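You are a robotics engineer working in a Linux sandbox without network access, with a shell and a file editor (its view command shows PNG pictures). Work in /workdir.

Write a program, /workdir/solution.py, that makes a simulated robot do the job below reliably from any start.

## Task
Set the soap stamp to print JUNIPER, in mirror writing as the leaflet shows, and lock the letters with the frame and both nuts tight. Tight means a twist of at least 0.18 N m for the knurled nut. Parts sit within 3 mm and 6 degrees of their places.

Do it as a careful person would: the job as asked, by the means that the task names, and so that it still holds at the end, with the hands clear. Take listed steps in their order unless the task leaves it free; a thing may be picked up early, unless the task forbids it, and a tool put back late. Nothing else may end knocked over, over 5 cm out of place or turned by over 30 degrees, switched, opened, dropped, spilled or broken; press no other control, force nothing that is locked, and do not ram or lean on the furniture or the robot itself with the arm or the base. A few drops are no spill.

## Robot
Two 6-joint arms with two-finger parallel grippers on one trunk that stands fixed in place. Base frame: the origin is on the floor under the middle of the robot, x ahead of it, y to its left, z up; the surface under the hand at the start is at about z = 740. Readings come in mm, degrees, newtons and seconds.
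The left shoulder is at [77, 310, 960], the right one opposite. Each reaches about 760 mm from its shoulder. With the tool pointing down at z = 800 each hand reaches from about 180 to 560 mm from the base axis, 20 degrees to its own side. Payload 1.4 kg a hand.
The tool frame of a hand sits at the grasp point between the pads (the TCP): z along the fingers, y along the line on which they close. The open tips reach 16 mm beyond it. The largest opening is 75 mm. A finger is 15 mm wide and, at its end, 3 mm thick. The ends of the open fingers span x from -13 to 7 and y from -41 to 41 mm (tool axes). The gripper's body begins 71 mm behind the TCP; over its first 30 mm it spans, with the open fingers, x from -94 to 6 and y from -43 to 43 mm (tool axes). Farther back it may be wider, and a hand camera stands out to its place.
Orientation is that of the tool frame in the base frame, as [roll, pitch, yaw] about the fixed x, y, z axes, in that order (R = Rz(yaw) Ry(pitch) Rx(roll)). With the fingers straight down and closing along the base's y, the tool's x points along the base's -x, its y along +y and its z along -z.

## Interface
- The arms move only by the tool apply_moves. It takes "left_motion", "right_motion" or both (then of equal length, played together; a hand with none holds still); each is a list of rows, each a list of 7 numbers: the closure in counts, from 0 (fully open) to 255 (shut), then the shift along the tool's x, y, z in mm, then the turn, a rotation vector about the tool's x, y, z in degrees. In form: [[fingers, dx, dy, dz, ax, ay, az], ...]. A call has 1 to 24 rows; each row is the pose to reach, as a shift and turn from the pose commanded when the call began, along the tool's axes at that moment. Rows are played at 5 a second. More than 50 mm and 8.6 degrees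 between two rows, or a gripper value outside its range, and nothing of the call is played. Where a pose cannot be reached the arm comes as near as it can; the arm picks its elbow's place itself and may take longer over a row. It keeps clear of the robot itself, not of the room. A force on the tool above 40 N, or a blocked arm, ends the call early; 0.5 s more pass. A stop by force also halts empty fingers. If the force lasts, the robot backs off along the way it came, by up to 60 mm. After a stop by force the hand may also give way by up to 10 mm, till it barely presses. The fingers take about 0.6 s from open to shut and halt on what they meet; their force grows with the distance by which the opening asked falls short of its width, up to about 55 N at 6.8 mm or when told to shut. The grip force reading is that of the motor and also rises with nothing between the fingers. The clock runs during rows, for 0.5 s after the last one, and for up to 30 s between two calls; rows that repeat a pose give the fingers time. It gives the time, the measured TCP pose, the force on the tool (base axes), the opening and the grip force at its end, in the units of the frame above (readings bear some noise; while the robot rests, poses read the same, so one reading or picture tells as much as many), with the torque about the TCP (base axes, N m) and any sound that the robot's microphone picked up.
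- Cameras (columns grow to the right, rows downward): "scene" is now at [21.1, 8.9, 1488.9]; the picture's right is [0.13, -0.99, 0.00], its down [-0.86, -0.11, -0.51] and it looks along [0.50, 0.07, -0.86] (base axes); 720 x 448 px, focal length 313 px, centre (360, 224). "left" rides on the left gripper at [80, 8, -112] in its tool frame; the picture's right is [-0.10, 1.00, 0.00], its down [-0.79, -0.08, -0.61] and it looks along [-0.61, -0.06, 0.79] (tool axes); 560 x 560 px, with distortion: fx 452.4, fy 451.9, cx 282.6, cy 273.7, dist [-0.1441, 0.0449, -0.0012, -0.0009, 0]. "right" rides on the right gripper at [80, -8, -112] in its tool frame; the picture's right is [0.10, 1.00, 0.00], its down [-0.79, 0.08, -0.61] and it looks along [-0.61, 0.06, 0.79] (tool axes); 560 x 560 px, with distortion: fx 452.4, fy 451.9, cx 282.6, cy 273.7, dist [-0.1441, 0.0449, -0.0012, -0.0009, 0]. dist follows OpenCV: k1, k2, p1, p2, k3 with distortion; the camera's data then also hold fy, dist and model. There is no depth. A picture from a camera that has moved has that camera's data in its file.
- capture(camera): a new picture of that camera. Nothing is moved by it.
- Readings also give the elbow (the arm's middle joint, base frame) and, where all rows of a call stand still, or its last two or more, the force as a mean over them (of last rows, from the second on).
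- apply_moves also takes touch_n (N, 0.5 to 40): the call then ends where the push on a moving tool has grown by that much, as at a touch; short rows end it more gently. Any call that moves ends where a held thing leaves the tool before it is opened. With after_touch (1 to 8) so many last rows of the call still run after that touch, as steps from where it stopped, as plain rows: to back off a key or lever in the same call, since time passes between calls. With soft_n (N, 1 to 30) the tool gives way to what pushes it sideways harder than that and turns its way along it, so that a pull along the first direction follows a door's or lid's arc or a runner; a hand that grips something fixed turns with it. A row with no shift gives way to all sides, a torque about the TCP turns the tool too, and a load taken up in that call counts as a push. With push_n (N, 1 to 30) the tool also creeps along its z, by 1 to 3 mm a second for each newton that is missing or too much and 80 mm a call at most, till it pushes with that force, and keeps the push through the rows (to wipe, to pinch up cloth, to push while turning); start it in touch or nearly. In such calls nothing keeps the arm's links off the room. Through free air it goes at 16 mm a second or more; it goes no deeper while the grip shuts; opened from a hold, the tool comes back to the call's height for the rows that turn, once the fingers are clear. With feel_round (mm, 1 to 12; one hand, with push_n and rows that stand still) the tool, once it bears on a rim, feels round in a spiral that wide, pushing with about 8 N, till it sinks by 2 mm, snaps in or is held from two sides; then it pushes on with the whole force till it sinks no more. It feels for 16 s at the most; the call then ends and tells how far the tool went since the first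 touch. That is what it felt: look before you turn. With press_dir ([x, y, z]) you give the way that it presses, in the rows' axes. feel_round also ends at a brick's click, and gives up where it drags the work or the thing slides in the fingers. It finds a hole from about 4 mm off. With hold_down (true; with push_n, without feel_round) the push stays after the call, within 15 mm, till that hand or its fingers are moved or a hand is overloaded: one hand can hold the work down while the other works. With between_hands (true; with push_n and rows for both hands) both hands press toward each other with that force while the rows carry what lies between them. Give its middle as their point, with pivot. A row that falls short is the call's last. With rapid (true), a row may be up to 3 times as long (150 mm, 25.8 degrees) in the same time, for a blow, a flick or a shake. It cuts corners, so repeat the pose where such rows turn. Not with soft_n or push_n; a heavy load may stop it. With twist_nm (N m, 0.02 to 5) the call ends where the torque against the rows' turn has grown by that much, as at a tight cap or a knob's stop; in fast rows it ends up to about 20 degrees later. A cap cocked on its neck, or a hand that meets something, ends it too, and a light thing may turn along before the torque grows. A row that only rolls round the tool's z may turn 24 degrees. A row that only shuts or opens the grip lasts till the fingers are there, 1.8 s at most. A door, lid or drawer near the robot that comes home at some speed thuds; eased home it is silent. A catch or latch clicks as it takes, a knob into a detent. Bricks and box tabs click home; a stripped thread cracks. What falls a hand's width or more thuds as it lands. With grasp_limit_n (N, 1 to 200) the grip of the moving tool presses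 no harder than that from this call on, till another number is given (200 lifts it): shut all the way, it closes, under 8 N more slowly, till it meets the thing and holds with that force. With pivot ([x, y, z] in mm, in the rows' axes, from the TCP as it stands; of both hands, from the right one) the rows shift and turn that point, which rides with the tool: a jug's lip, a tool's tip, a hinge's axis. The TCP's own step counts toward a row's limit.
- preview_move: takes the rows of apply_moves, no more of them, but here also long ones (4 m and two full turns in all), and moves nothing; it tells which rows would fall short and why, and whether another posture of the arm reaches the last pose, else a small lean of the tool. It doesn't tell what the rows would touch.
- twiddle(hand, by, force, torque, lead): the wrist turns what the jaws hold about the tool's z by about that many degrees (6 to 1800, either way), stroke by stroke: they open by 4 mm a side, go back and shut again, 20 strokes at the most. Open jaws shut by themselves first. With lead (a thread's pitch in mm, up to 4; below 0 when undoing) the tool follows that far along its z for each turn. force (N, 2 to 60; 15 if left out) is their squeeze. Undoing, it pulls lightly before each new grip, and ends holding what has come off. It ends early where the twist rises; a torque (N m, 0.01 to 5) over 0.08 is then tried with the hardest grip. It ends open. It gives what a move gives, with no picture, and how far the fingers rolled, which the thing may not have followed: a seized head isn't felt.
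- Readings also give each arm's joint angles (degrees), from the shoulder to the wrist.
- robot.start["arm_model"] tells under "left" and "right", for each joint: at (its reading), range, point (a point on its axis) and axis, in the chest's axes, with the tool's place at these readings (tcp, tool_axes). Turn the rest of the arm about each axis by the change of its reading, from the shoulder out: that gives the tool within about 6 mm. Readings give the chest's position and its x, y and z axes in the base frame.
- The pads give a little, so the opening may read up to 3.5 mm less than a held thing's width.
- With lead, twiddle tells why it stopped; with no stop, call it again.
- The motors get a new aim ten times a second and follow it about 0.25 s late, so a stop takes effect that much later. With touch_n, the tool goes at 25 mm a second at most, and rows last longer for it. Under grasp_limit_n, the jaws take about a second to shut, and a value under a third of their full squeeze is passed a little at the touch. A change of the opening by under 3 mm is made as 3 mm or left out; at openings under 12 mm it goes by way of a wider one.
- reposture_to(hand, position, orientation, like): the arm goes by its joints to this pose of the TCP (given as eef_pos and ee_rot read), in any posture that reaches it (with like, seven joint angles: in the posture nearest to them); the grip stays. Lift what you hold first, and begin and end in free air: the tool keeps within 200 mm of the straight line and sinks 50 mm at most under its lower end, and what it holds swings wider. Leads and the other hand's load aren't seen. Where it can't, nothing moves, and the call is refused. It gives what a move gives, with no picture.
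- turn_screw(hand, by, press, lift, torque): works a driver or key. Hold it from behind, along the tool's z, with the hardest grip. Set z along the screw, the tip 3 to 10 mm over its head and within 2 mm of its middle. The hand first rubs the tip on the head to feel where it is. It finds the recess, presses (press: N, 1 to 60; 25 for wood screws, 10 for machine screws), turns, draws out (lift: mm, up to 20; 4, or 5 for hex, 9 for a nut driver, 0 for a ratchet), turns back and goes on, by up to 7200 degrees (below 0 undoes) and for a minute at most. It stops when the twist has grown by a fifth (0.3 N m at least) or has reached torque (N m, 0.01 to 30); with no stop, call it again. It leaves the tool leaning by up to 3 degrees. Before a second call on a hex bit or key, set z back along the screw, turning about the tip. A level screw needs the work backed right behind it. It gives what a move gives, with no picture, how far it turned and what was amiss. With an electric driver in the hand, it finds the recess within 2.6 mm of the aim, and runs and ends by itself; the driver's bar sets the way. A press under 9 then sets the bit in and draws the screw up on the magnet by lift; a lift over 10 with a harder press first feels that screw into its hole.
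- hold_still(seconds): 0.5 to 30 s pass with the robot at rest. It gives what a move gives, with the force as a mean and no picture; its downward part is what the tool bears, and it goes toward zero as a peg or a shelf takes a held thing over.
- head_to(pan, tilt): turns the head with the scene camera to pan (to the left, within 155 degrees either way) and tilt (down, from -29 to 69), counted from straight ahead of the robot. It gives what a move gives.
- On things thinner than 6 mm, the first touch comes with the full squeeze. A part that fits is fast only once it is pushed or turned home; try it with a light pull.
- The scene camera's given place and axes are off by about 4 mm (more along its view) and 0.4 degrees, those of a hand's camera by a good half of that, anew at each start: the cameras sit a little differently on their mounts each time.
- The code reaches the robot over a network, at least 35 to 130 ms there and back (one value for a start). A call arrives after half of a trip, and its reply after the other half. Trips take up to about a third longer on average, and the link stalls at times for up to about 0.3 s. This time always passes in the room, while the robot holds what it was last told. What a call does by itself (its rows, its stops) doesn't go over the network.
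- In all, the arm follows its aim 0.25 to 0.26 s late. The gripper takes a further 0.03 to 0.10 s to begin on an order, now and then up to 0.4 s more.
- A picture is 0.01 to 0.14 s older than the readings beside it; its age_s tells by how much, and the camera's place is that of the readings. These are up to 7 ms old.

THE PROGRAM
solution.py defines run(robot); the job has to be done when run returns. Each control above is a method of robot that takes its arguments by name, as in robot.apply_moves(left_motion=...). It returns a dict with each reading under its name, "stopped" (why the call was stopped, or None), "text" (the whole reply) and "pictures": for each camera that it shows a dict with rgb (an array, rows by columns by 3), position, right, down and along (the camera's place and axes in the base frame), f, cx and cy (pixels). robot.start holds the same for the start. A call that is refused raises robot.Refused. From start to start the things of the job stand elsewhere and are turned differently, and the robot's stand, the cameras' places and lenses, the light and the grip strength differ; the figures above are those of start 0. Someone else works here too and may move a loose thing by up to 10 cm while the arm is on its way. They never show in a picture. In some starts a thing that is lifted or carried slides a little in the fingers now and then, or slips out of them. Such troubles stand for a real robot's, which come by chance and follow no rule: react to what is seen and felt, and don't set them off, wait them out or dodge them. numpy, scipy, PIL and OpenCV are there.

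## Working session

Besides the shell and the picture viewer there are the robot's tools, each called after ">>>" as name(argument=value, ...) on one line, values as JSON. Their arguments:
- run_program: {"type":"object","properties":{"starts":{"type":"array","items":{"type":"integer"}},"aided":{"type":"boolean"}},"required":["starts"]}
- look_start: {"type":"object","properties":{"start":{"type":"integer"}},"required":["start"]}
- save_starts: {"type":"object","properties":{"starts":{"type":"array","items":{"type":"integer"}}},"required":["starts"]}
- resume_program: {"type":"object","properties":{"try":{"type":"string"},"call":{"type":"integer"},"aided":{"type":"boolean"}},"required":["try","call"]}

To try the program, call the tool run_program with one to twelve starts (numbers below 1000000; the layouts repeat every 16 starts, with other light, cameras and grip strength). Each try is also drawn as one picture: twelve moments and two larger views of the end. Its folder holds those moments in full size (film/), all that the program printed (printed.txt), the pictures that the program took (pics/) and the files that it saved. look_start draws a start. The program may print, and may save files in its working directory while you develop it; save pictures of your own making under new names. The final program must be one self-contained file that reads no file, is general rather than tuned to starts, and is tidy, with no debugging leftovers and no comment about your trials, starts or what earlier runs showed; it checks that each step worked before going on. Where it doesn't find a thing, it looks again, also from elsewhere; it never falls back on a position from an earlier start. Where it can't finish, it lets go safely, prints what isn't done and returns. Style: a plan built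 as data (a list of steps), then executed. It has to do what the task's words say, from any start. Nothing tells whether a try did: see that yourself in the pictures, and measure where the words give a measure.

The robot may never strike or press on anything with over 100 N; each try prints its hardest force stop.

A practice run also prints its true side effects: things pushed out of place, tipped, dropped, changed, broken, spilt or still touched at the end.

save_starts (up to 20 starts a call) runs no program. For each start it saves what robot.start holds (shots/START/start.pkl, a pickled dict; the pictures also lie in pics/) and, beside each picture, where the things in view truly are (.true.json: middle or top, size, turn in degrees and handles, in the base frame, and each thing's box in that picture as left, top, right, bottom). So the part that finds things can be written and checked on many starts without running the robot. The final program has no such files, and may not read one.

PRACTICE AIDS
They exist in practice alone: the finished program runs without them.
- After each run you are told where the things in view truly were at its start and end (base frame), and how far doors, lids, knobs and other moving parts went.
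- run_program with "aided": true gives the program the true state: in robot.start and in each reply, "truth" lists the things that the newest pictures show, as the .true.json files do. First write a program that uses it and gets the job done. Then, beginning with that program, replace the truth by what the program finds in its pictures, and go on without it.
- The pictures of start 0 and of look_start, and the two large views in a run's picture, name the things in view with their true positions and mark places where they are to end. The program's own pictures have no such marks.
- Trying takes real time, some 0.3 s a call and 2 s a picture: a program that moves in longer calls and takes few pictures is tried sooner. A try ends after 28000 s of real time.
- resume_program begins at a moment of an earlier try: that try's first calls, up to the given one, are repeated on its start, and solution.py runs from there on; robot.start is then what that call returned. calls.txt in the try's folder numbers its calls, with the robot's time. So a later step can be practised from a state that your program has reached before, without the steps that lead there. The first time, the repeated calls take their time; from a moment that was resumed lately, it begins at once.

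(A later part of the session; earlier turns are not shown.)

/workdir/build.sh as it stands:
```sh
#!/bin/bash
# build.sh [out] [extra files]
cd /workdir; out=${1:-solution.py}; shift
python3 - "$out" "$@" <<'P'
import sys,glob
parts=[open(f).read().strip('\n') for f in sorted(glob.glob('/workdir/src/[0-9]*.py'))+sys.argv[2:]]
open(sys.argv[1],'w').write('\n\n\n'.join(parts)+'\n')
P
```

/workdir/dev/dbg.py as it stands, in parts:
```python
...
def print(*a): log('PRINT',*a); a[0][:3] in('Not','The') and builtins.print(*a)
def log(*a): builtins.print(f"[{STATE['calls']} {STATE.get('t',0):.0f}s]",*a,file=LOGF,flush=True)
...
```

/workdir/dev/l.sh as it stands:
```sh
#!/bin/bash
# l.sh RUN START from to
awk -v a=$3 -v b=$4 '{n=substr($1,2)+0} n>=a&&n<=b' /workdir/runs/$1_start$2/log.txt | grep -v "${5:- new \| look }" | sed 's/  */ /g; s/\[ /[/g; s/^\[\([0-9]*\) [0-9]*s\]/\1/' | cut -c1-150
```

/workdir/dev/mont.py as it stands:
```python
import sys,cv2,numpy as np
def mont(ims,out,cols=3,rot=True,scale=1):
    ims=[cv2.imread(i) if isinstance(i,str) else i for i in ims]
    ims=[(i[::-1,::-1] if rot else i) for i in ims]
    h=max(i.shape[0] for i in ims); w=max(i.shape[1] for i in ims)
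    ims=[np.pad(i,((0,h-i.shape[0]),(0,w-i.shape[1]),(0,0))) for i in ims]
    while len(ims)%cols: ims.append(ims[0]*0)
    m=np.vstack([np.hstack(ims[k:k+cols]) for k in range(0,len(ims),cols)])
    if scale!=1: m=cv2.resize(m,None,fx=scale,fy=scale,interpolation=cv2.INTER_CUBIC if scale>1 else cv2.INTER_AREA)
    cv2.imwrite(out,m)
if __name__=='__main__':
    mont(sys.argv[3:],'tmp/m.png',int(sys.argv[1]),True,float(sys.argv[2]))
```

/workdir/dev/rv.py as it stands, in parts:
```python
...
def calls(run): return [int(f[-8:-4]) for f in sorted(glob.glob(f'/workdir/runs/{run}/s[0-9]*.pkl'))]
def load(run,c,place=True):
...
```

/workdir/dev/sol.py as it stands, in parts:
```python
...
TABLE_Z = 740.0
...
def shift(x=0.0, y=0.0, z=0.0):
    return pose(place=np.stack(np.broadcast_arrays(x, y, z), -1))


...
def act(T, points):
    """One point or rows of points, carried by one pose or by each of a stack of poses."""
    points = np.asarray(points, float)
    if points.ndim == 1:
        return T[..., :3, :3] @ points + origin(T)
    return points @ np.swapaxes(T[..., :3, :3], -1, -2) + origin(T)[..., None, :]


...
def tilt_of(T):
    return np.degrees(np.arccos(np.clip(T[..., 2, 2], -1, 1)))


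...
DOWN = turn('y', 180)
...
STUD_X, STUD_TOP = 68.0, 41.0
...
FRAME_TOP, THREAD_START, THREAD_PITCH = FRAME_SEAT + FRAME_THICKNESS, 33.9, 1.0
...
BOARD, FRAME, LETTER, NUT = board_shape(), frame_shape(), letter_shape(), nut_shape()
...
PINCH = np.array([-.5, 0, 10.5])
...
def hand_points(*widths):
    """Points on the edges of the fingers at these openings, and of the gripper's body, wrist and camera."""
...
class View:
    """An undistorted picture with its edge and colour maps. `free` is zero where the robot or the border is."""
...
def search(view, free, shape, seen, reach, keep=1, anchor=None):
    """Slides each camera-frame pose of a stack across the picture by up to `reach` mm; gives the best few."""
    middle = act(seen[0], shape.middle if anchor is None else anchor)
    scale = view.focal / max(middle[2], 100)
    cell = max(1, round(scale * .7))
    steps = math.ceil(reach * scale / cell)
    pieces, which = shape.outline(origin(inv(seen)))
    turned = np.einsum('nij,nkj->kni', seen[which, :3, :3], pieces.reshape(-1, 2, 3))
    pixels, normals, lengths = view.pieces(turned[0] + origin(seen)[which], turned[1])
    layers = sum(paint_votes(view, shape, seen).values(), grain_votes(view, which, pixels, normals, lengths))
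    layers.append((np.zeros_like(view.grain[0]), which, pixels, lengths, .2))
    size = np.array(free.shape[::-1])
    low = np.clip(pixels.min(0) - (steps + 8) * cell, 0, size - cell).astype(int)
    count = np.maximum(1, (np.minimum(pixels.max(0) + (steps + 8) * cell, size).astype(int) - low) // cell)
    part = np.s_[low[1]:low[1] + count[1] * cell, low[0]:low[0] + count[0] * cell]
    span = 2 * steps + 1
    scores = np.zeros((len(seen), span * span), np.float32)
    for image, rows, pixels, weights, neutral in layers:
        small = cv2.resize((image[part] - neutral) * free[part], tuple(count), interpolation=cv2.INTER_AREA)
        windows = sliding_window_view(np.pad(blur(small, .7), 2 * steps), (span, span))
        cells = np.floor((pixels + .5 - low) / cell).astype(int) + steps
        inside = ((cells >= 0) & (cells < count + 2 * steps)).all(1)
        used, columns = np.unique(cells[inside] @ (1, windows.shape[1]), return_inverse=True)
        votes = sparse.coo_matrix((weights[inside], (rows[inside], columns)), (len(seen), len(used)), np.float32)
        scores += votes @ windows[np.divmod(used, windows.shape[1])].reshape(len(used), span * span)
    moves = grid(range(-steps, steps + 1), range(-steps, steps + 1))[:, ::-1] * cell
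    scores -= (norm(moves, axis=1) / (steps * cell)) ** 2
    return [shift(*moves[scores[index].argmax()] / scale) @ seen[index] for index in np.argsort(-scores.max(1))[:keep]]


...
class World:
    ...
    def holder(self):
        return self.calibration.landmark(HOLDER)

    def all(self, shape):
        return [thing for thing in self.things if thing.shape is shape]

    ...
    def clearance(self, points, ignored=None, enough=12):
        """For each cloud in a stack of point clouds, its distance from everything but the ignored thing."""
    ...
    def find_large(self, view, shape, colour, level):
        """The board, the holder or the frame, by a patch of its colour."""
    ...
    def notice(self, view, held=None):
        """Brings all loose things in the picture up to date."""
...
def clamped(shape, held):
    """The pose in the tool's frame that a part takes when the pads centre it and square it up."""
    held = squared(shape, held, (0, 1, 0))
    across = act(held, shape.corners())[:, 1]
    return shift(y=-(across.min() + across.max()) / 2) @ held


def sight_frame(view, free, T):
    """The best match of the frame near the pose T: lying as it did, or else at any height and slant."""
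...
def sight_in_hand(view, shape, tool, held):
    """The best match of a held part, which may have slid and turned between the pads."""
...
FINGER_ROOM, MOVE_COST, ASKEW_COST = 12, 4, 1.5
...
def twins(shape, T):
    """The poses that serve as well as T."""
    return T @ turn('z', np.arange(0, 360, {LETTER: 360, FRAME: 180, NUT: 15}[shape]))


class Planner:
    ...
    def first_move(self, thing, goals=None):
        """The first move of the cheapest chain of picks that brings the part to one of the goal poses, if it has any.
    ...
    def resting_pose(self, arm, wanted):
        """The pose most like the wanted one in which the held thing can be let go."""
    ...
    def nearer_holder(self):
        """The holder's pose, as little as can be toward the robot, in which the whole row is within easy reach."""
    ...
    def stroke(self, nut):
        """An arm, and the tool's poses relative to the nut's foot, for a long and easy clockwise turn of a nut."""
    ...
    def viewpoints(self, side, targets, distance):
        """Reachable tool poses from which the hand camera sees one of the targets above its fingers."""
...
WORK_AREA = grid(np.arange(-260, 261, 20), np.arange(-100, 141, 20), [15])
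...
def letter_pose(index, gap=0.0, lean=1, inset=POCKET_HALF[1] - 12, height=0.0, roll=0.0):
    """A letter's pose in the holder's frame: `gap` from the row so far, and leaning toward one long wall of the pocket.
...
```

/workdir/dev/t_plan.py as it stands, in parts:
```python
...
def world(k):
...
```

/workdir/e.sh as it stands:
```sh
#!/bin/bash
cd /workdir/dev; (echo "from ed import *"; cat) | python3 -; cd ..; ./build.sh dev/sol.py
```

>>> run_program(starts=[406,411,415,409,403,400,402,405,412,413,401,407], aided=true)

```text
start 406: the program ran to its end; ended at 1036 s after 520 calls; force stops 0; side effects: none; picture: runs/030_start406/film.png
truly, at the start (base frame, mm): type holder middle [528.0, 140.0, 760.0], turned -90.0 degrees; letter j type block middle [367.0, 267.0, 760.0], turned -180.0 degrees; letter u type block middle [337.0, 43.0, 752.0], turned 2.0 degrees; letter n type block middle [451.0, 328.0, 760.0], turned 103.0 degrees; letter i type block middle [337.0, 121.0, 752.0], turned 180.0 degrees; letter p type block middle [411.0, 343.0, 756.0], turned 162.0 degrees; letter e type block middle [383.0, -12.0, 760.0], turned 39.0 degrees; letter r type block middle [477.0, 123.0, 752.0], turned 21.0 degrees; locking frame middle [436.0, 140.0, 759.0], turned -90.0 degrees; knurled nut middle [451.0, 275.0, 758.0], turned -31.0 degrees; knurled nut middle [351.0, 180.0, 758.0], turned 55.0 degrees; letter a type block middle [369.0, 222.0, 760.0], turned -90.0 degrees; letter l type block middle [369.0, 99.0, 760.0], turned -90.0 degrees; type board middle [405.0, 140.0, 747.0], turned -90.0 degrees; face cloth middle [461.0, 490.0, 760.0], its own corners [[548.0, 525.0, 772.0], [472.0, 450.0, 742.0], [536.0, 447.0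, 747.0], [345.0, 587.0, 750.0]], 28% lying open; gift tray middle [515.0, -220.0, 754.0], turned -90.0 degrees
truly, at the end (base frame, mm): type holder middle [527.0, 140.0, 760.0], turned -90.0 degrees; letter j type block middle [527.0, 103.0, 766.0], turned -90.0 degrees; letter u type block middle [527.0, 115.0, 766.0], turned -90.0 degrees; letter n type block middle [527.0, 127.0, 766.0], turned 90.0 degrees; letter i type block middle [527.0, 139.0, 766.0], turned 90.0 degrees; letter p type block middle [527.0, 151.0, 766.0], turned -90.0 degrees; letter e type block middle [527.0, 163.0, 766.0], turned -90.0 degrees; letter r type block middle [527.0, 175.0, 766.0], turned -90.0 degrees; locking frame middle [527.0, 140.0, 764.0], turned -91.0 degrees; knurled nut middle [528.0, 72.0, 778.0], turned -135.0 degrees; knurled nut middle [527.0, 208.0, 778.0], turned -28.0 degrees; new lavender soap bar middle [323.0, -664.0, 770.0], turned -1.0 degrees; face cloth middle [461.0, 490.0, 760.0], its own corners [[548.0, 525.0, 772.0], [472.0, 450.0, 742.0], [536.0, 447.0, 747.0], [345.0, 587.0, 750.0]], 28% lying open; new lavender soap bar middle [320.0, -721.0, 770.0], turned 1.0 degrees; letter a type block middle [369.0, 222.0, 760.0], turned -90.0 degrees; date sign middle [445.0, -690.0, 770.0], turned -90.0 degrees
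The stamp is set to JUNIPER and locked.

start 411: the program ran to its end; ended at 1078 s after 514 calls; force stops 0; side effects: none; picture: runs/030_start411/film.png
truly, at the start (base frame, mm): type holder middle [476.0, 212.0, 760.0], turned -89.0 degrees; letter j type block middle [307.0, 342.0, 760.0], turned -33.0 degrees; letter u type block middle [282.0, 132.0, 752.0], turned 179.0 degrees; letter n type block middle [281.0, 298.0, 752.0], turned 60.0 degrees; letter i type block middle [319.0, 26.0, 760.0], turned -90.0 degrees; letter p type block middle [280.0, 206.0, 752.0], turned -67.0 degrees; letter e type block middle [284.0, 245.0, 752.0], turned 176.0 degrees; letter r type block middle [365.0, 314.0, 760.0], turned -167.0 degrees; locking frame middle [386.0, 190.0, 759.0], turned -90.0 degrees; knurled nut middle [426.0, 381.0, 750.0], turned 91.0 degrees; knurled nut middle [383.0, 50.0, 758.0], turned 90.0 degrees; letter a type block middle [319.0, 272.0, 760.0], turned -90.0 degrees; letter l type block middle [319.0, 149.0, 760.0], turned -90.0 degrees; type board middle [355.0, 190.0, 747.0], turned -90.0 degrees; gift tray middle [465.0, -170.0, 754.0], turned -90.0 degrees; face cloth middle [411.0, 540.0, 760.0], its own corners [[498.0, 575.0, 772.0], [422.0, 500.0, 742.0], [486.0, 497.0, 747.0], [295.0, 637.0, 750.0]], 28% lying open
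truly, at the end (base frame, mm): type holder middle [476.0, 212.0, 760.0], turned -90.0 degrees; letter j type block middle [476.0, 175.0, 766.0], turned -90.0 degrees; letter u type block middle [477.0, 187.0, 766.0], turned -90.0 degrees; letter n type block middle [476.0, 199.0, 766.0], turned 90.0 degrees; letter i type block middle [476.0, 211.0, 766.0], turned 90.0 degrees; letter p type block middle [476.0, 223.0, 766.0], turned -90.0 degrees; letter e type block middle [476.0, 235.0, 766.0], turned -90.0 degrees; letter r type block middle [476.0, 248.0, 766.0], turned -90.0 degrees; locking frame middle [476.0, 212.0, 764.0], turned -90.0 degrees; knurled nut middle [476.0, 280.0, 778.0], turned 12.0 degrees; knurled nut middle [477.0, 144.0, 778.0], turned 94.0 degrees; new lavender soap bar middle [273.0, -614.0, 770.0], turned -1.0 degrees; face cloth middle [411.0, 540.0, 760.0], its own corners [[498.0, 575.0, 772.0], [422.0, 500.0, 742.0], [486.0, 497.0, 747.0], [295.0, 637.0, 750.0]], 28% lying open; new lavender soap bar middle [270.0, -671.0, 770.0], turned 1.0 degrees; date sign middle [395.0, -640.0, 770.0], turned -90.0 degrees; letter a type block middle [319.0, 272.0, 760.0], turned -90.0 degrees
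The stamp is set to JUNIPER and locked.

start 415: the program did not end by itself; ended at 43 s after 15 calls; force stops 0; side effects: none; picture: runs/030_start415/film.png
truly, at the start (base frame, mm): type holder middle [466.0, 220.0, 760.0], turned -91.0 degrees; letter j type block middle [369.0, 319.0, 760.0], turned 143.0 degrees; letter u type block middle [341.0, -10.0, 746.0], turned 111.0 degrees; letter n type block middle [327.0, 199.0, 760.0], turned -18.0 degrees; letter i type block middle [372.0, 45.0, 760.0], turned -175.0 degrees; letter p type block middle [298.0, 350.0, 760.0], turned -169.0 degrees; letter e type block middle [344.0, 105.0, 760.0], turned 15.0 degrees; letter r type block middle [359.0, 413.0, 746.0], turned 32.0 degrees; locking frame middle [388.0, 199.0, 759.0], turned -90.0 degrees; knurled nut middle [465.0, 374.0, 750.0], turned 102.0 degrees; knurled nut middle [281.0, 103.0, 750.0], turned 15.0 degrees; letter a type block middle [321.0, 281.0, 760.0], turned -90.0 degrees; letter l type block middle [321.0, 158.0, 760.0], turned -90.0 degrees; type board middle [357.0, 199.0, 747.0], turned -90.0 degrees; gift tray middle [465.0, -170.0, 754.0], turned -90.0 degrees; leaflet middle [627.0, 182.0, 873.0], turned -88.0 degrees
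truly, at the end (base frame, mm): type holder middle [466.0, 220.0, 760.0], turned -91.0 degrees; letter j type block middle [369.0, 319.0, 760.0], turned 143.0 degrees; letter u type block middle [341.0, -10.0, 746.0], turned 111.0 degrees; letter n type block middle [327.0, 199.0, 760.0], turned -18.0 degrees; letter i type block middle [372.0, 45.0, 760.0], turned -175.0 degrees; letter p type block middle [298.0, 350.0, 760.0], turned -169.0 degrees; letter e type block middle [344.0, 105.0, 760.0], turned 15.0 degrees; letter r type block middle [359.0, 413.0, 746.0], turned 32.0 degrees; locking frame middle [388.0, 199.0, 759.0], turned -90.0 degrees; knurled nut middle [465.0, 374.0, 750.0], turned 102.0 degrees; knurled nut middle [281.0, 103.0, 750.0], turned 15.0 degrees; letter l type block middle [321.0, 158.0, 760.0], turned -90.0 degrees; type board middle [357.0, 199.0, 747.0], turned -90.0 degrees; letter a type block middle [321.0, 281.0, 760.0], turned -90.0 degrees; face cloth middle [411.0, 540.0, 760.0], its own corners [[498.0, 575.0, 772.0], [422.0, 500.0, 742.0], [486.0, 497.0, 747.0], [294.0, 637.0, 750.0]], 28% lying open; leaflet middle [627.0, 182.0, 873.0], turned -88.0 degrees

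start 409: the program ran to its end; ended at 2137 s after 1001 calls; force stops 0; side effects: none; picture: runs/030_start409/film.png
truly, at the start (base frame, mm): type holder middle [635.0, 62.0, 760.0], turned -88.0 degrees; letter j type block middle [432.0, 100.0, 752.0], turned -94.0 degrees; letter u type block middle [579.0, -88.0, 756.0], turned -63.0 degrees; letter n type block middle [514.0, 274.0, 752.0], turned -3.0 degrees; letter i type block middle [452.0, -132.0, 760.0], turned -173.0 degrees; letter p type block middle [469.0, 204.0, 760.0], turned -90.0 degrees; letter e type block middle [563.0, 218.0, 760.0], turned 41.0 degrees; letter r type block middle [424.0, 23.0, 746.0], turned 170.0 degrees; locking frame middle [536.0, 40.0, 759.0], turned -90.0 degrees; knurled nut middle [485.0, 80.0, 758.0], turned -19.0 degrees; knurled nut middle [407.0, -85.0, 750.0], turned -68.0 degrees; letter a type block middle [469.0, 122.0, 760.0], turned -90.0 degrees; letter l type block middle [469.0, -1.0, 760.0], turned -90.0 degrees; type board middle [505.0, 40.0, 747.0], turned -90.0 degrees; face cloth middle [561.0, 390.0, 760.0], its own corners [[648.0, 425.0, 772.0], [572.0, 350.0, 742.0], [636.0, 347.0, 747.0], [445.0, 487.0, 750.0]], 28% lying open; gift tray middle [615.0, -320.0, 754.0], turned -90.0 degrees
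truly, at the end (base frame, mm): type holder middle [597.0, 61.0, 760.0], turned -83.0 degrees; letter j type block middle [602.0, 24.0, 766.0], turned -83.0 degrees; letter u type block middle [600.0, 36.0, 766.0], turned -83.0 degrees; letter n type block middle [599.0, 48.0, 766.0], turned 97.0 degrees; letter i type block middle [597.0, 60.0, 766.0], turned 97.0 degrees; letter p type block middle [596.0, 72.0, 766.0], turned -83.0 degrees; letter e type block middle [594.0, 84.0, 766.0], turned -83.0 degrees; letter r type block middle [593.0, 96.0, 766.0], turned -83.0 degrees; locking frame middle [598.0, 60.0, 764.0], turned -83.0 degrees; knurled nut middle [589.0, 128.0, 778.0], turned 119.0 degrees; knurled nut middle [605.0, -7.0, 778.0], turned 33.0 degrees; face cloth middle [561.0, 390.0, 760.0], its own corners [[648.0, 425.0, 772.0], [572.0, 350.0, 742.0], [636.0, 347.0, 747.0], [445.0, 487.0, 750.0]], 28% lying open; new lavender soap bar middle [423.0, -764.0, 770.0], turned -1.0 degrees; gift tray middle [615.0, -320.0, 754.0], turned -90.0 degrees; new lavender soap bar middle [420.0, -821.0, 770.0], turned 1.0 degrees
The stamp is set to JUNIPER and locked.

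start 403: the program ran to its end; ended at 1478 s after 669 calls; force stops 0; side effects: none; picture: runs/030_start403/film.png
truly, at the start (base frame, mm): type holder middle [574.0, 161.0, 760.0], turned -93.0 degrees; letter j type block middle [447.0, 136.0, 760.0], turned 171.0 degrees; letter u type block middle [423.0, 3.0, 760.0], turned 81.0 degrees; letter n type block middle [468.0, 282.0, 760.0], turned -52.0 degrees; letter i type block middle [399.0, -42.0, 760.0], turned -161.0 degrees; letter p type block middle [381.0, 193.0, 752.0], turned 1.0 degrees; letter e type block middle [482.0, -81.0, 751.0], turned 176.0 degrees; letter r type block middle [425.0, 304.0, 760.0], turned 96.0 degrees; locking frame middle [486.0, 140.0, 759.0], turned -90.0 degrees; knurled nut middle [478.0, 376.0, 750.0], turned 60.0 degrees; knurled nut middle [414.0, 43.0, 758.0], turned 23.0 degrees; letter a type block middle [419.0, 222.0, 760.0], turned -90.0 degrees; letter l type block middle [419.0, 99.0, 760.0], turned -90.0 degrees; type board middle [455.0, 140.0, 747.0], turned -90.0 degrees; gift tray middle [565.0, -220.0, 754.0], turned -90.0 degrees; face cloth middle [511.0, 490.0, 760.0], its own corners [[598.0, 525.0, 772.0], [522.0, 450.0, 742.0], [586.0, 447.0, 747.0], [395.0, 587.0, 750.0]], 28% lying open
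truly, at the end (base frame, mm): type holder middle [554.0, 163.0, 760.0], turned -95.0 degrees; letter j type block middle [551.0, 126.0, 766.0], turned -95.0 degrees; letter u type block middle [552.0, 138.0, 766.0], turned -95.0 degrees; letter n type block middle [553.0, 150.0, 766.0], turned 85.0 degrees; letter i type block middle [554.0, 162.0, 766.0], turned -95.0 degrees; letter p type block middle [555.0, 174.0, 766.0], turned -95.0 degrees; letter e type block middle [556.0, 186.0, 766.0], turned -95.0 degrees; letter r type block middle [557.0, 198.0, 766.0], turned -95.0 degrees; locking frame middle [554.0, 163.0, 764.0], turned -95.0 degrees; knurled nut middle [548.0, 95.0, 778.0], turned -71.0 degrees; knurled nut middle [559.0, 231.0, 778.0], turned 105.0 degrees; new lavender soap bar middle [373.0, -664.0, 770.0], turned -1.0 degrees; face cloth middle [511.0, 490.0, 760.0], its own corners [[598.0, 525.0, 772.0], [522.0, 450.0, 742.0], [586.0, 447.0, 747.0], [395.0, 587.0, 750.0]], 28% lying open; new lavender soap bar middle [370.0, -721.0, 770.0], turned 1.0 degrees; letter a type block middle [419.0, 222.0, 760.0], turned -90.0 degrees; date sign middle [495.0, -690.0, 770.0], turned -90.0 degrees
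The stamp is set to JUNIPER and locked.

start 400: the program ran to its end; ended at 1349 s after 634 calls; force stops 0; side effects: none; picture: runs/030_start400/film.png
truly, at the start (base frame, mm): type holder middle [528.0, 40.0, 760.0], turned -90.0 degrees; letter j type block middle [332.0, 214.0, 752.0], turned -81.0 degrees; letter u type block middle [369.0, -83.0, 760.0], turned -90.0 degrees; letter n type block middle [439.0, 259.0, 751.0], turned -166.0 degrees; letter i type block middle [478.0, -78.0, 752.0], turned 166.0 degrees; letter p type block middle [409.0, 239.0, 757.0], turned -159.0 degrees; letter e type block middle [403.0, -149.0, 760.0], turned 57.0 degrees; letter r type block middle [374.0, 167.0, 760.0], turned 8.0 degrees; locking frame middle [436.0, 40.0, 759.0], turned -90.0 degrees; knurled nut middle [457.0, 155.0, 758.0], turned -56.0 degrees; knurled nut middle [334.0, 76.0, 750.0], turned 89.0 degrees; letter a type block middle [369.0, 122.0, 760.0], turned -90.0 degrees; letter l type block middle [369.0, -1.0, 760.0], turned -90.0 degrees; type board middle [405.0, 40.0, 747.0], turned -90.0 degrees; gift tray middle [515.0, -320.0, 754.0], turned -90.0 degrees; leaflet middle [679.0, 46.0, 873.0], turned -90.0 degrees
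truly, at the end (base frame, mm): type holder middle [510.0, 40.0, 760.0], turned -98.0 degrees; letter j type block middle [504.0, 4.0, 766.0], turned -98.0 degrees; letter u type block middle [506.0, 16.0, 766.0], turned -98.0 degrees; letter n type block middle [508.0, 27.0, 766.0], turned 82.0 degrees; letter i type block middle [509.0, 39.0, 766.0], turned 82.0 degrees; letter p type block middle [511.0, 51.0, 766.0], turned -98.0 degrees; letter e type block middle [513.0, 63.0, 766.0], turned -98.0 degrees; letter r type block middle [515.0, 77.0, 766.0], turned -98.0 degrees; locking frame middle [510.0, 40.0, 764.0], turned 81.0 degrees; knurled nut middle [501.0, -27.0, 778.0], turned -124.0 degrees; knurled nut middle [519.0, 108.0, 778.0], turned -148.0 degrees; face cloth middle [461.0, 390.0, 760.0], its own corners [[548.0, 425.0, 772.0], [472.0, 350.0, 742.0], [537.0, 347.0, 747.0], [345.0, 487.0, 750.0]], 29% lying open; new lavender soap bar middle [323.0, -764.0, 770.0], turned -1.0 degrees; gift tray middle [515.0, -320.0, 754.0], turned -90.0 degrees; guest soap middle [606.0, 455.0, 752.0], turned -87.0 degrees; date sign middle [445.0, -790.0, 770.0], turned -90.0 degrees
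The stamp is set to JUNIPER and locked.

start 402: the program did not end by itself; ended at 9 s after 5 calls; force stops 0; side effects: none; picture: runs/030_start402/film.png
truly, at the start (base frame, mm): type holder middle [521.0, 76.0, 760.0], turned -88.0 degrees; letter j type block middle [356.0, 37.0, 760.0], turned -48.0 degrees; letter u type block middle [449.0, -156.0, 760.0], turned 26.0 degrees; letter n type block middle [446.0, 245.0, 752.0], turned 33.0 degrees; letter i type block middle [316.0, 144.0, 746.0], turned 63.0 degrees; letter p type block middle [387.0, 202.0, 760.0], turned 156.0 degrees; letter e type block middle [341.0, -117.0, 760.0], turned 23.0 degrees; letter r type block middle [363.0, 68.0, 760.0], turned -92.0 degrees; locking frame middle [429.0, 25.0, 759.0], turned -92.0 degrees; knurled nut middle [430.0, 165.0, 758.0], turned 88.0 degrees; knurled nut middle [385.0, -97.0, 758.0], turned 133.0 degrees; letter l type block middle [360.0, -14.0, 760.0], turned -92.0 degrees; letter a type block middle [364.0, 109.0, 760.0], turned -92.0 degrees; type board middle [398.0, 26.0, 747.0], turned -92.0 degrees; gift tray middle [515.0, -320.0, 754.0], turned -90.0 degrees; face cloth middle [461.0, 390.0, 760.0], its own corners [[548.0, 425.0, 772.0], [472.0, 350.0, 742.0], [536.0, 347.0, 747.0], [345.0, 487.0, 750.0]], 28% lying open
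truly, at the end (base frame, mm): type holder middle [521.0, 76.0, 760.0], turned -88.0 degrees; letter j type block middle [356.0, 37.0, 760.0], turned -48.0 degrees; letter u type block middle [449.0, -156.0, 760.0], turned 26.0 degrees; letter n type block middle [446.0, 245.0, 752.0], turned 33.0 degrees; letter i type block middle [316.0, 144.0, 746.0], turned 63.0 degrees; letter p type block middle [387.0, 202.0, 760.0], turned 156.0 degrees; letter e type block middle [341.0, -117.0, 760.0], turned 23.0 degrees; letter r type block middle [363.0, 68.0, 760.0], turned -92.0 degrees; locking frame middle [429.0, 25.0, 759.0], turned -92.0 degrees; knurled nut middle [430.0, 165.0, 758.0], turned 88.0 degrees; knurled nut middle [385.0, -97.0, 758.0], turned 133.0 degrees; letter l type block middle [360.0, -14.0, 760.0], turned -92.0 degrees; letter a type block middle [364.0, 109.0, 760.0], turned -92.0 degrees; type board middle [398.0, 26.0, 747.0], turned -92.0 degrees; leaflet middle [678.0, 40.0, 873.0], turned -90.0 degrees; new lavender soap bar middle [323.0, -764.0, 770.0], turned -1.0 degrees

start 405: the program ran to its end; ended at 1254 s after 592 calls; force stops 0; side effects: none; picture: runs/030_start405/film.png
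truly, at the start (base frame, mm): type holder middle [417.0, 81.0, 760.0], turned 90.0 degrees; letter j type block middle [297.0, -32.0, 760.0], turned 170.0 degrees; letter u type block middle [324.0, -92.0, 760.0], turned 60.0 degrees; letter n type block middle [233.0, 107.0, 752.0], turned 160.0 degrees; letter i type block middle [317.0, -177.0, 746.0], turned 64.0 degrees; letter p type block middle [252.0, 226.0, 760.0], turned 14.0 degrees; letter e type block middle [264.0, -167.0, 746.0], turned -85.0 degrees; letter r type block middle [275.0, 45.0, 760.0], turned 21.0 degrees; locking frame middle [336.0, 40.0, 759.0], turned -90.0 degrees; knurled nut middle [313.0, 191.0, 758.0], turned 148.0 degrees; knurled nut middle [376.0, -164.0, 750.0], turned -151.0 degrees; letter l type block middle [269.0, -1.0, 760.0], turned -90.0 degrees; letter a type block middle [269.0, 122.0, 760.0], turned -90.0 degrees; type board middle [305.0, 40.0, 747.0], turned -90.0 degrees; gift tray middle [415.0, -320.0, 754.0], turned -90.0 degrees; leaflet middle [580.0, 38.0, 873.0], turned -89.0 degrees
truly, at the end (base frame, mm): type holder middle [417.0, 81.0, 760.0], turned 90.0 degrees; letter j type block middle [417.0, 118.0, 766.0], turned 90.0 degrees; letter u type block middle [417.0, 106.0, 766.0], turned 90.0 degrees; letter n type block middle [417.0, 94.0, 766.0], turned 90.0 degrees; letter i type block middle [417.0, 82.0, 766.0], turned -90.0 degrees; letter p type block middle [417.0, 70.0, 766.0], turned 89.0 degrees; letter e type block middle [417.0, 58.0, 766.0], turned 89.0 degrees; letter r type block middle [417.0, 45.0, 766.0], turned 89.0 degrees; locking frame middle [418.0, 81.0, 764.0], turned -91.0 degrees; knurled nut middle [417.0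, 149.0, 778.0], turned -14.0 degrees; knurled nut middle [417.0, 13.0, 778.0], turned 56.0 degrees; face cloth middle [361.0, 390.0, 760.0], its own corners [[448.0, 425.0, 772.0], [372.0, 350.0, 742.0], [436.0, 347.0, 747.0], [245.0, 487.0, 750.0]], 28% lying open; gift tray middle [415.0, -320.0, 754.0], turned -90.0 degrees; guest soap middle [506.0, 455.0, 752.0], turned -87.0 degrees; slatted soap dish middle [512.0, 343.0, 749.0], turned -90.0 degrees; date sign middle [345.0, -790.0, 770.0], turned -90.0 degrees
The stamp is set to JUNIPER and locked.

start 412: the program ran to its end; ended at 1326 s after 610 calls; force stops 0; side effects: none; picture: runs/030_start412/film.png
truly, at the start (base frame, mm): type holder middle [424.0, 14.0, 760.0], turned 85.0 degrees; letter j type block middle [283.0, 244.0, 756.0], turned -147.0 degrees; letter u type block middle [232.0, -55.0, 752.0], turned -30.0 degrees; letter n type block middle [311.0, -118.0, 760.0], turned 171.0 degrees; letter i type block middle [378.0, -116.0, 752.0], turned -97.0 degrees; letter p type block middle [229.0, 166.0, 746.0], turned 125.0 degrees; letter e type block middle [269.0, -42.0, 760.0], turned -90.0 degrees; letter r type block middle [212.0, 77.0, 751.0], turned 93.0 degrees; locking frame middle [336.0, 40.0, 759.0], turned -90.0 degrees; knurled nut middle [379.0, 142.0, 752.0], turned 87.0 degrees; knurled nut middle [361.0, -161.0, 750.0], turned 52.0 degrees; letter a type block middle [269.0, 122.0, 760.0], turned -90.0 degrees; letter l type block middle [269.0, -1.0, 760.0], turned -90.0 degrees; type board middle [305.0, 40.0, 747.0], turned -90.0 degrees; gift tray middle [415.0, -320.0, 754.0], turned -90.0 degrees; leaflet middle [578.0, 40.0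, 873.0], turned -90.0 degrees
truly, at the end (base frame, mm): type holder middle [424.0, 14.0, 760.0], turned 84.0 degrees; letter j type block middle [428.0, 51.0, 766.0], turned 84.0 degrees; letter u type block middle [427.0, 39.0, 766.0], turned 84.0 degrees; letter n type block middle [426.0, 27.0, 766.0], turned 84.0 degrees; letter i type block middle [425.0, 15.0, 766.0], turned -96.0 degrees; letter p type block middle [423.0, 3.0, 766.0], turned 84.0 degrees; letter e type block middle [423.0, -9.0, 766.0], turned 84.0 degrees; letter r type block middle [421.0, -21.0, 766.0], turned 84.0 degrees; locking frame middle [424.0, 14.0, 764.0], turned -96.0 degrees; knurled nut middle [431.0, 82.0, 778.0], turned 62.0 degrees; knurled nut middle [418.0, -53.0, 778.0], turned -76.0 degrees; face cloth middle [361.0, 390.0, 760.0], its own corners [[448.0, 425.0, 772.0], [372.0, 350.0, 742.0], [436.0, 347.0, 747.0], [245.0, 487.0, 750.0]], 29% lying open; gift tray middle [415.0, -320.0, 754.0], turned -90.0 degrees; guest soap middle [506.0, 455.0, 752.0], turned -87.0 degrees; slatted soap dish middle [512.0, 343.0, 749.0], turned -90.0 degrees; guest soap middle [581.0, 455.0, 752.0], turned -92.0 degrees
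The stamp is set to JUNIPER and locked.

start 413: the program ran to its end; ended at 1855 s after 830 calls; force stops 0; side effects: none; picture: runs/030_start413/film.png
truly, at the start (base frame, mm): type holder middle [579.0, 119.0, 760.0], turned -95.0 degrees; letter j type block middle [414.0, 308.0, 746.0], turned 118.0 degrees; letter u type block middle [534.0, -62.0, 746.0], turned 138.0 degrees; letter n type block middle [378.0, 231.0, 746.0], turned -36.0 degrees; letter i type block middle [499.0, -94.0, 760.0], turned 163.0 degrees; letter p type block middle [483.0, 271.0, 760.0], turned -52.0 degrees; letter e type block middle [370.0, -13.0, 746.0], turned -152.0 degrees; letter r type block middle [382.0, 281.0, 752.0], turned 170.0 degrees; locking frame middle [486.0, 90.0, 759.0], turned -90.0 degrees; knurled nut middle [503.0, 226.0, 758.0], turned -11.0 degrees; knurled nut middle [483.0, -50.0, 758.0], turned 90.0 degrees; letter l type block middle [419.0, 49.0, 760.0], turned -90.0 degrees; face cloth middle [511.0, 440.0, 760.0], its own corners [[598.0, 475.0, 772.0], [522.0, 400.0, 742.0], [586.0, 397.0, 747.0], [395.0, 537.0, 750.0]], 28% lying open; type board middle [455.0, 90.0, 747.0], turned -90.0 degrees; gift tray middle [565.0, -270.0, 754.0], turned -90.0 degrees; letter a type block middle [419.0, 172.0, 760.0], turned -90.0 degrees
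truly, at the end (base frame, mm): type holder middle [566.0, 122.0, 760.0], turned -90.0 degrees; letter j type block middle [566.0, 85.0, 766.0], turned -90.0 degrees; letter u type block middle [566.0, 97.0, 766.0], turned -90.0 degrees; letter n type block middle [566.0, 109.0, 766.0], turned 90.0 degrees; letter i type block middle [566.0, 121.0, 766.0], turned 90.0 degrees; letter p type block middle [566.0, 133.0, 766.0], turned -90.0 degrees; letter e type block middle [566.0, 145.0, 766.0], turned -90.0 degrees; letter r type block middle [566.0, 158.0, 766.0], turned -90.0 degrees; locking frame middle [565.0, 123.0, 764.0], turned -90.0 degrees; knurled nut middle [566.0, 190.0, 778.0], turned 62.0 degrees; knurled nut middle [566.0, 54.0, 778.0], turned -56.0 degrees; face cloth middle [511.0, 440.0, 760.0], its own corners [[598.0, 475.0, 772.0], [522.0, 400.0, 742.0], [586.0, 397.0, 747.0], [395.0, 537.0, 750.0]], 28% lying open; new lavender soap bar middle [373.0, -714.0, 770.0], turned -1.0 degrees; letter a type block middle [419.0, 172.0, 760.0], turned -90.0 degrees; new lavender soap bar middle [370.0, -771.0, 770.0], turned 1.0 degrees; gift tray middle [565.0, -270.0, 754.0], turned -90.0 degrees
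The stamp is set to JUNIPER and locked.

start 401: the program did not end by itself; ended at 10 s after 5 calls; force stops 0; side effects: none; picture: runs/030_start401/film.png
truly, at the start (base frame, mm): type holder middle [581.0, 45.0, 760.0], turned -90.0 degrees; letter j type block middle [530.0, 73.0, 752.0], turned -178.0 degrees; letter u type block middle [480.0, -137.0, 760.0], turned 94.0 degrees; letter n type block middle [367.0, 221.0, 746.0], turned 166.0 degrees; letter i type block middle [443.0, -86.0, 760.0], turned -156.0 degrees; letter p type block middle [528.0, 193.0, 756.0], turned 97.0 degrees; letter e type block middle [419.0, -42.0, 760.0], turned -90.0 degrees; letter r type block middle [376.0, 85.0, 746.0], turned 171.0 degrees; locking frame middle [486.0, 40.0, 759.0], turned -90.0 degrees; knurled nut middle [498.0, 240.0, 751.0], turned -173.0 degrees; knurled nut middle [434.0, 69.0, 758.0], turned 94.0 degrees; letter a type block middle [419.0, 122.0, 760.0], turned -90.0 degrees; type board middle [455.0, 40.0, 747.0], turned -90.0 degrees; letter l type block middle [419.0, -1.0, 760.0], turned -90.0 degrees; face cloth middle [511.0, 390.0, 760.0], its own corners [[598.0, 425.0, 772.0], [522.0, 350.0, 742.0], [586.0, 347.0, 747.0], [395.0, 487.0, 750.0]], 28% lying open; gift tray middle [565.0, -320.0, 754.0], turned -90.0 degrees
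truly, at the end (base frame, mm): type holder middle [581.0, 45.0, 760.0], turned -90.0 degrees; letter j type block middle [530.0, 73.0, 752.0], turned -178.0 degrees; letter u type block middle [480.0, -137.0, 760.0], turned 94.0 degrees; letter n type block middle [367.0, 221.0, 746.0], turned 166.0 degrees; letter i type block middle [443.0, -86.0, 760.0], turned -156.0 degrees; letter p type block middle [528.0, 193.0, 756.0], turned 97.0 degrees; letter e type block middle [419.0, -42.0, 760.0], turned -90.0 degrees; letter r type block middle [376.0, 85.0, 746.0], turned 171.0 degrees; locking frame middle [486.0, 40.0, 759.0], turned -90.0 degrees; knurled nut middle [498.0, 240.0, 751.0], turned -173.0 degrees; knurled nut middle [434.0, 69.0, 758.0], turned 94.0 degrees; letter l type block middle [419.0, -1.0, 760.0], turned -90.0 degrees; letter a type block middle [419.0, 122.0, 760.0], turned -90.0 degrees; type board middle [455.0, 40.0, 747.0], turned -90.0 degrees; leaflet middle [731.0, 31.0, 873.0], turned -90.0 degrees; new lavender soap bar middle [373.0, -764.0, 770.0], turned -1.0 degrees

start 407: the program ran to its end; ended at 1429 s after 628 calls; force stops 0; side effects: none; picture: runs/030_start407/film.png
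truly, at the start (base frame, mm): type holder middle [526.0, -41.0, 760.0], turned -91.0 degrees; letter j type block middle [488.0, 105.0, 746.0], turned 156.0 degrees; letter u type block middle [480.0, -199.0, 756.0], turned -103.0 degrees; letter n type block middle [412.0, 170.0, 760.0], turned -12.0 degrees; letter i type block middle [334.0, -5.0, 752.0], turned -12.0 degrees; letter p type block middle [355.0, 195.0, 746.0], turned 105.0 degrees; letter e type block middle [391.0, -6.0, 760.0], turned -25.0 degrees; letter r type block middle [417.0, -167.0, 760.0], turned -34.0 degrees; locking frame middle [436.0, -10.0, 759.0], turned -90.0 degrees; knurled nut middle [394.0, 125.0, 758.0], turned -123.0 degrees; knurled nut middle [412.0, -215.0, 750.0], turned 168.0 degrees; letter a type block middle [369.0, 72.0, 760.0], turned -90.0 degrees; letter l type block middle [369.0, -51.0, 760.0], turned -90.0 degrees; type board middle [405.0, -10.0, 747.0], turned -90.0 degrees; gift tray middle [515.0, -370.0, 754.0], turned -90.0 degrees; face cloth middle [461.0, 340.0, 760.0], its own corners [[548.0, 375.0, 772.0], [472.0, 300.0, 742.0], [536.0, 297.0, 747.0], [345.0, 437.0, 750.0]], 28% lying open
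truly, at the end (base frame, mm): type holder middle [526.0, -41.0, 760.0], turned -92.0 degrees; letter j type block middle [524.0, -78.0, 766.0], turned -92.0 degrees; letter u type block middle [525.0, -66.0, 766.0], turned -92.0 degrees; letter n type block middle [526.0, -54.0, 766.0], turned -92.0 degrees; letter i type block middle [525.0, -42.0, 766.0], turned 88.0 degrees; letter p type block middle [526.0, -30.0, 766.0], turned -92.0 degrees; letter e type block middle [526.0, -18.0, 766.0], turned -92.0 degrees; letter r type block middle [526.0, -4.0, 766.0], turned -92.0 degrees; locking frame middle [526.0, -41.0, 764.0], turned -92.0 degrees; knurled nut middle [527.0, 27.0, 778.0], turned 133.0 degrees; knurled nut middle [524.0, -109.0, 778.0], turned -91.0 degrees; face cloth middle [461.0, 340.0, 760.0], its own corners [[548.0, 375.0, 772.0], [472.0, 300.0, 742.0], [536.0, 297.0, 747.0], [345.0, 437.0, 750.0]], 28% lying open; gift tray middle [515.0, -370.0, 754.0], turned -90.0 degrees; guest soap middle [606.0, 405.0, 752.0], turned -87.0 degrees; slatted soap dish middle [612.0, 293.0, 749.0], turned -90.0 degrees; letter a type block middle [369.0, 72.0, 760.0], turned -90.0 degrees
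The stamp is set to JUNIPER and locked.
```

```bash
cd /workdir; for s in 415 402 401; do echo "== $s"; ls runs/030_start$s; cat runs/030_start$s/printed.txt | tail; cat runs/030_start$s/log.txt | cut -c1-200; tail -3 runs/030_start$s/calls.txt; done; free -m; cat /sys/fs/cgroup/memory.max /sys/fs/cgroup/memory.events /sys/fs/cgroup/memory.peak 2>/dev/null; dmesg 2>/dev/null | tail -5
```

```text
== 415
calls.txt
film
film.png
log.txt
pics
printed.txt
s0005.pkl
s0007.pkl
s0009.pkl
s0011.pkl
s0015.pkl
solution.py
v0005.jpg
v0007.jpg
v0009.jpg
v0011.jpg
[5 8s]   look 5 left [(0.86, 0.47), (0.75, 0.58)] [360.4 199.  -90.  469.9 219.1 -91.6]
[7 17s]   look 7 left [(0.78, 0.87), (0.83, 0.64)] [359.4 199.  -89.9 469.3 219.  -91.7]
[9 22s]   look 9 left [(0.38, 0.01), (0.88, 0.51)] [358.8 199.  -89.9 468.8 219.1 -91.7]
[11 29s]   look 11 left [(0.79, 0.86), (0.84, 0.5)] [358.7 199.5 -90.  468.4 219.2 -91.6]
13 41.5 s apply_moves
14 42.5 s apply_moves
15 42.5 s capture
== 402
calls.txt
film
film.png
log.txt
pics
printed.txt
s0005.pkl
solution.py
3 3.0 s capture
4 9.1 s apply_moves
5 9.2 s capture
== 401
calls.txt
film
film.png
log.txt
pics
printed.txt
s0005.pkl
solution.py
3 3.0 s capture
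4 9.7 s apply_moves
5 9.8 s capture
               total        used        free      shared  buff/cache   available
Mem:            3984         367        3372          13         479        3617
Swap:              0           0           0
```

```bash
cd /workdir && cat > dev/sum.sh <<'E'
#!/bin/bash
for d in /workdir/runs/$1_start*; do echo "== ${d##*start}"; grep -h "SETBACK\|PICK FAILED\|CRASH\|END\|sound\|heard${2:+\|$2}" $d/log.txt | sed 's/  */ /g; s/^\[\([0-9]*\) [0-9]*s\]/\1/' | cut -c1-130; done
E
chmod +x dev/sum.sh; dev/sum.sh 030 TIGHT
```

```text
== 400
538 TIGHT 1 19 6 12 13 21 13 18 15 15 23 10 15 18 16 13 14 21 21 28
588 TIGHT -1 38 20 24 31 26 26 27 27 32 33 35 31 34 30 39 37 51 40 42 44 42 51 44 60
611 TIGHT 1 13 10 46 31 38 41 44 44 44 41 49 46 50
629 TIGHT -1 9 -4 18 26 16 19 46 49 57
634 END cpu 299
== 401
== 402
== 403
174 SETBACK the left arm stopped: stopped in row 5 (left hand): the held thing left the tool; the commanded pose is now the measur
197 PICK FAILED 75.0
591 TIGHT 1 21 5 19 16 14 15 14 15 14 17 16 11 25 18 13 14 25 17 18 31 21
638 TIGHT -1 37 22 33 26 25 25 36 31 28 36 32 34 33 35 42 38 51 42 41 47 36 45 51 57
651 TIGHT 1 5 9 50 39 50
665 TIGHT -1 6 6 28 47 50 49
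669 END cpu 286
== 405
506 TIGHT 1 24 5 15 16 19 13 14 18 12 13 11 17 7 11 17 13 14 25 18 18 20 26 18 26
549 TIGHT -1 34 25 20 23 21 22 22 21 35 29 25 32 34 31 31 32 37 37 37 35 41 47 45 47
575 TIGHT 1 16 -9 -4 5 28 37 33 33 40 43 39 47 42 46 48 52
588 TIGHT -1 5 2 46 41 57
592 END cpu 208
== 406
434 TIGHT 1 21 7 21 20 13 10 23 15 18 21 22 25 18 17 20 19 23 19 26 23 29
485 TIGHT -1 40 30 40 33 37 36 44 41 46 41 41 42 43 42 41 49 37 25 19 29 32 44 51 49
503 TIGHT 1 10 2 25 45 55 35 37 51 48 51
516 TIGHT -1 5 9 36 58 58
520 END cpu 185
== 407
544 TIGHT 1 16 5 18 16 12 14 18 16 14 20 19 16 18 24 22 24
582 TIGHT -1 27 30 30 23 28 17 29 25 22 26 33 29 25 23 34 41 35 34 32 43 43 34 57 61
604 TIGHT 1 11 13 28 50 35 46 39 47 45 39 54
624 TIGHT -1 10 2 28 21 19 20 24 34 63 65
628 END cpu 244
== 409
223 PICK FAILED 74.9
475 SETBACK letter R is not in its place
913 TIGHT 1 25 11 16 26 17 14 27 21 20 17 20 16 23 16 22 19 21 20 21 22 24 18 25 30
959 TIGHT -1 34 27 34 20 24 24 24 24 26 32 28 31 46 37 31 33 39 37 43 42 40 55 37 60
979 TIGHT 1 11 -3 16 17 21 49 43 34 49 50 43
997 TIGHT -1 9 17 29 27 65 30 26 68 67
1001 END cpu 363
== 411
438 TIGHT 1 22 1 11 19 16 15 26 13 11 18 21 19 17 20 15 26 26 15 23 26 20 25
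477 TIGHT -1 30 23 22 14 29 32 36 37 25 29 29 28 25 31 32 36 35 44 35 38 41 41 47 55
492 TIGHT 1 7 3 33 38 42 54 51
506 TIGHT -1 6 0 40 55 42 56
514 END cpu 194
== 412
521 TIGHT 1 19 2 13 19 14 14 12 12 19 12 15 17 22 16 18 14 22 23 26
570 TIGHT -1 36 22 21 26 27 28 25 39 40 35 30 33 36 40 42 40 48 41 47 41 42 48 45 62
591 TIGHT 1 11 14 48 37 35 51 40 39 42 50 48
606 TIGHT -1 5 -1 40 64 55
610 END cpu 247
== 413
373 SETBACK the left arm stopped: stopped in row 20 (left hand): the held thing left the tool; the commanded pose is now the measu
505 SETBACK a nut is not in sight
695 SETBACK the left arm stopped: stopped in row 12 (left hand): the held thing left the tool; the commanded pose is now the measu
745 TIGHT 1 19 3 11 8 22 14 18 9 22 13 18 11 18 12 16 15 28 18 23
790 TIGHT -1 35 13 18 18 24 32 27 30 31 24 35 28 31 46 35 32 34 39 36 43 46 45 47 49
813 TIGHT 1 14 -1 27 23 34 29 31 35 34 34 49 40 48 51
826 TIGHT -1 5 6 50 58 55
830 END cpu 407
== 415
```

```bash
cd /workdir && ./e.sh <<'E'
rep('''        used, columns = np.unique(cells''','''        if not inside.any():
            continue
        used, columns = np.unique(cells''')
rep('''        scores += votes @ windows[np.divmod(used, windows.shape[1])].reshape(len(used), span * span)
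''','''        down, across = np.divmod(used, windows.shape[1])
        for top in range(0, span, 6):  # in bands, to save memory
            scores[:, top * span:(top + 6) * span] += votes @ windows[down, across, top:top + 6].reshape(len(used), -1)
''')
E
cat > /tmp/a.py <<'E'
import sys,resource,tracemalloc; sys.path.insert(0,'/workdir/dev')
from rv import *
tracemalloc.start(); T0=[time.time()]
def mem(t): print(t,'cur %d peak %d MB'%tuple(x/1e6 for x in tracemalloc.get_traced_memory()),'%.1fs'%(time.time()-T0[0])); tracemalloc.reset_peak(); T0[0]=time.time()
for r,c in [('030_start402',5),('030_start415',15)]:
    w,v,d=load(r,c); mem(r); print([(round(m.edges,2)) for m in v.landmarks.values()])
w.notice(v); mem('notice')
s=pickle.load(open('/workdir/shots/3/start.pkl','rb')); V=View(s['pictures']['scene']); w.find_large(V,BOARD,'wood',TABLE_Z); mem('large')
r='030_start413'; w,v,d=load(r,calls(r)[9]); P=d['job'].planner; mem('load')
t=[t for t in w.all(LETTER) if tilt_of(t.pose)>60][0]
m=P.first_move(t,w.holder@np.array([letter_pose(0)])); mem('first_move')
class A: pass
a=A(); a.side=m.side; a.load=t; a.width=m.width; a.held=clamped(LETTER,inv(m.grasp)); P.resting_pose(a,m.stopover); mem('rest')
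P.viewpoints('left',act(w.board,WORK_AREA[::27]),300); mem('view'); P.nearer_holder(); mem('near')
t=w.all(NUT)[0]; P.first_move(t,w.holder@twins(NUT, shift(STUD_X, 0, THREAD_START))); mem('nut'); t.pose=w.holder@shift(STUD_X,0,THREAD_START); P.stroke(t); mem('stroke')
sight_in_hand(v,FRAME,d['tool'],shift(*PINCH)@DOWN); mem('inhand'); sight_frame(v,v.free,shift(30)@w.all(FRAME)[0].pose); mem('frame')
E
python3 /tmp/a.py
```

```text
030_start402 cur 27 peak 75 MB 8.5s
[np.float64(0.82), np.float64(0.88)]
030_start415 cur 27 peak 105 MB 9.2s
[np.float64(0.8), np.float64(0.86)]
notice cur 27 peak 80 MB 5.3s
large cur 56 peak 89 MB 0.8s
load cur 56 peak 115 MB 1.6s
first_move cur 56 peak 81 MB 0.8s
rest cur 56 peak 72 MB 0.1s
view cur 56 peak 63 MB 0.0s
near cur 56 peak 57 MB 0.2s
nut cur 57 peak 167 MB 1.3s
stroke cur 57 peak 157 MB 0.9s
inhand cur 57 peak 75 MB 0.4s
frame cur 57 peak 98 MB 0.5s
```

```bash
cd /workdir && ./e.sh <<'E'
rep('''        gaps = self.world.clearance(act(tools, hand_points(width, width + FINGER_ROOM)), thing)
        return''','''        points, batches = hand_points(width, width + FINGER_ROOM), np.array_split(tools, 1 + tools.size // 3200)
        gaps = np.concatenate([self.world.clearance(act(batch, points), thing) for batch in batches])
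        return''')
E
dev/l.sh 030 413 470 530 " look \|glyph\|^\[[0-9]* [0-9]*s\]  *\[" | tail -32; grep "nut" runs/030_start413/log.txt | head -8 | cut -c1-120; echo; dev/l.sh 030 409 455 500 | tail -36
```

```text
477 nut offset -0.3 true: d[-0.6 -5.6 1.8] z778 yaw145.0 tilt0
477 RUN DOWN -1 [('type hol', [566.0, 123.0, 760.0], -89.0, 0)]
505 SETBACK a nut is not in sight
505 PRINT start the second nut: a nut is not in sight
530 new nut [523.2 103.6 755. ] tilt 134 score 95
530 new nut [469.7 399.2 754.5] tilt 119 score 84
530 pick nut [523.2 103.6 755. ] tilt 134 left blind 0.0 [-0. -0. 9.5] 25.4 lean 9 [424.2 115.9 760.5 46.7 -80.9 46.7]
[23 74s]   new nut [480.9 -53.7 759.7] tilt 0 score 138
[23 74s]   new nut [502.2 222.3 759.7] tilt 0 score 143
[365 854s] pick nut [481.8 -55.1 759.7] tilt 0 left blind 0.0 [ 0.  0. 12.] 25.4 lean 23 direct
[373 875s] PRINT start the first nut: the left arm stopped: stopped in row 20 (left hand): the held thing left the tool;
[384 895s] pick nut [502.8 220.5 759.7] tilt 0 left blind 0.0 [ 0. -0. 12.] 25.4 lean 7 direct
[405 942s]   nut offset -0.4 true:  d[-1.1 -5.   1.9] z784 yaw-176.0 tilt0
[477 1140s]   nut offset -0.3 true:  d[-0.6 -5.6  1.8] z778 yaw145.0 tilt0
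[505 1224s] SETBACK a nut is not in sight

455 [-36.4 -0.1 16.3 -8.4 0.1 -0.2]
456 [-36.6 0.3 15.8 -8.4 0.1 -0.1]
457 [-36.3 0.6 14.5 -1.2 -0.3 0.2]
458 [-36.4 0.4 14.4 -1.2 -0.3 0.2]
459 [-36.5 0.2 14. -1.2 -0.3 0.2]
460 glyph R [-0.8 -0. ] False 0.23/1.25
461 [-37.6 1.2 12.8 -1. 0.5 0.3]
463 glyph E [2.4 -0.4] True 1.92/0.78
463 glyph R [0.8 0.4] False 0.30/1.65
468 glyph R [0.8 0.4] False 0.31/1.82
473 glyph R [0.8 -0.4] False 0.26/1.13
475 glyph R [0.8 0.4] False 0.31/1.72
475 SETBACK letter R is not in its place
475 PRINT set letter R: letter R is not in its place
492 pick R [598.3 100.4 766.4] tilt 0 left blind 0.0 [-5.5 -0. 17. ] 18 lean 30 direct
500 [-35.3 0.1 37.8 -0.3 -0.1 0.6]
500 picked 16.6
```

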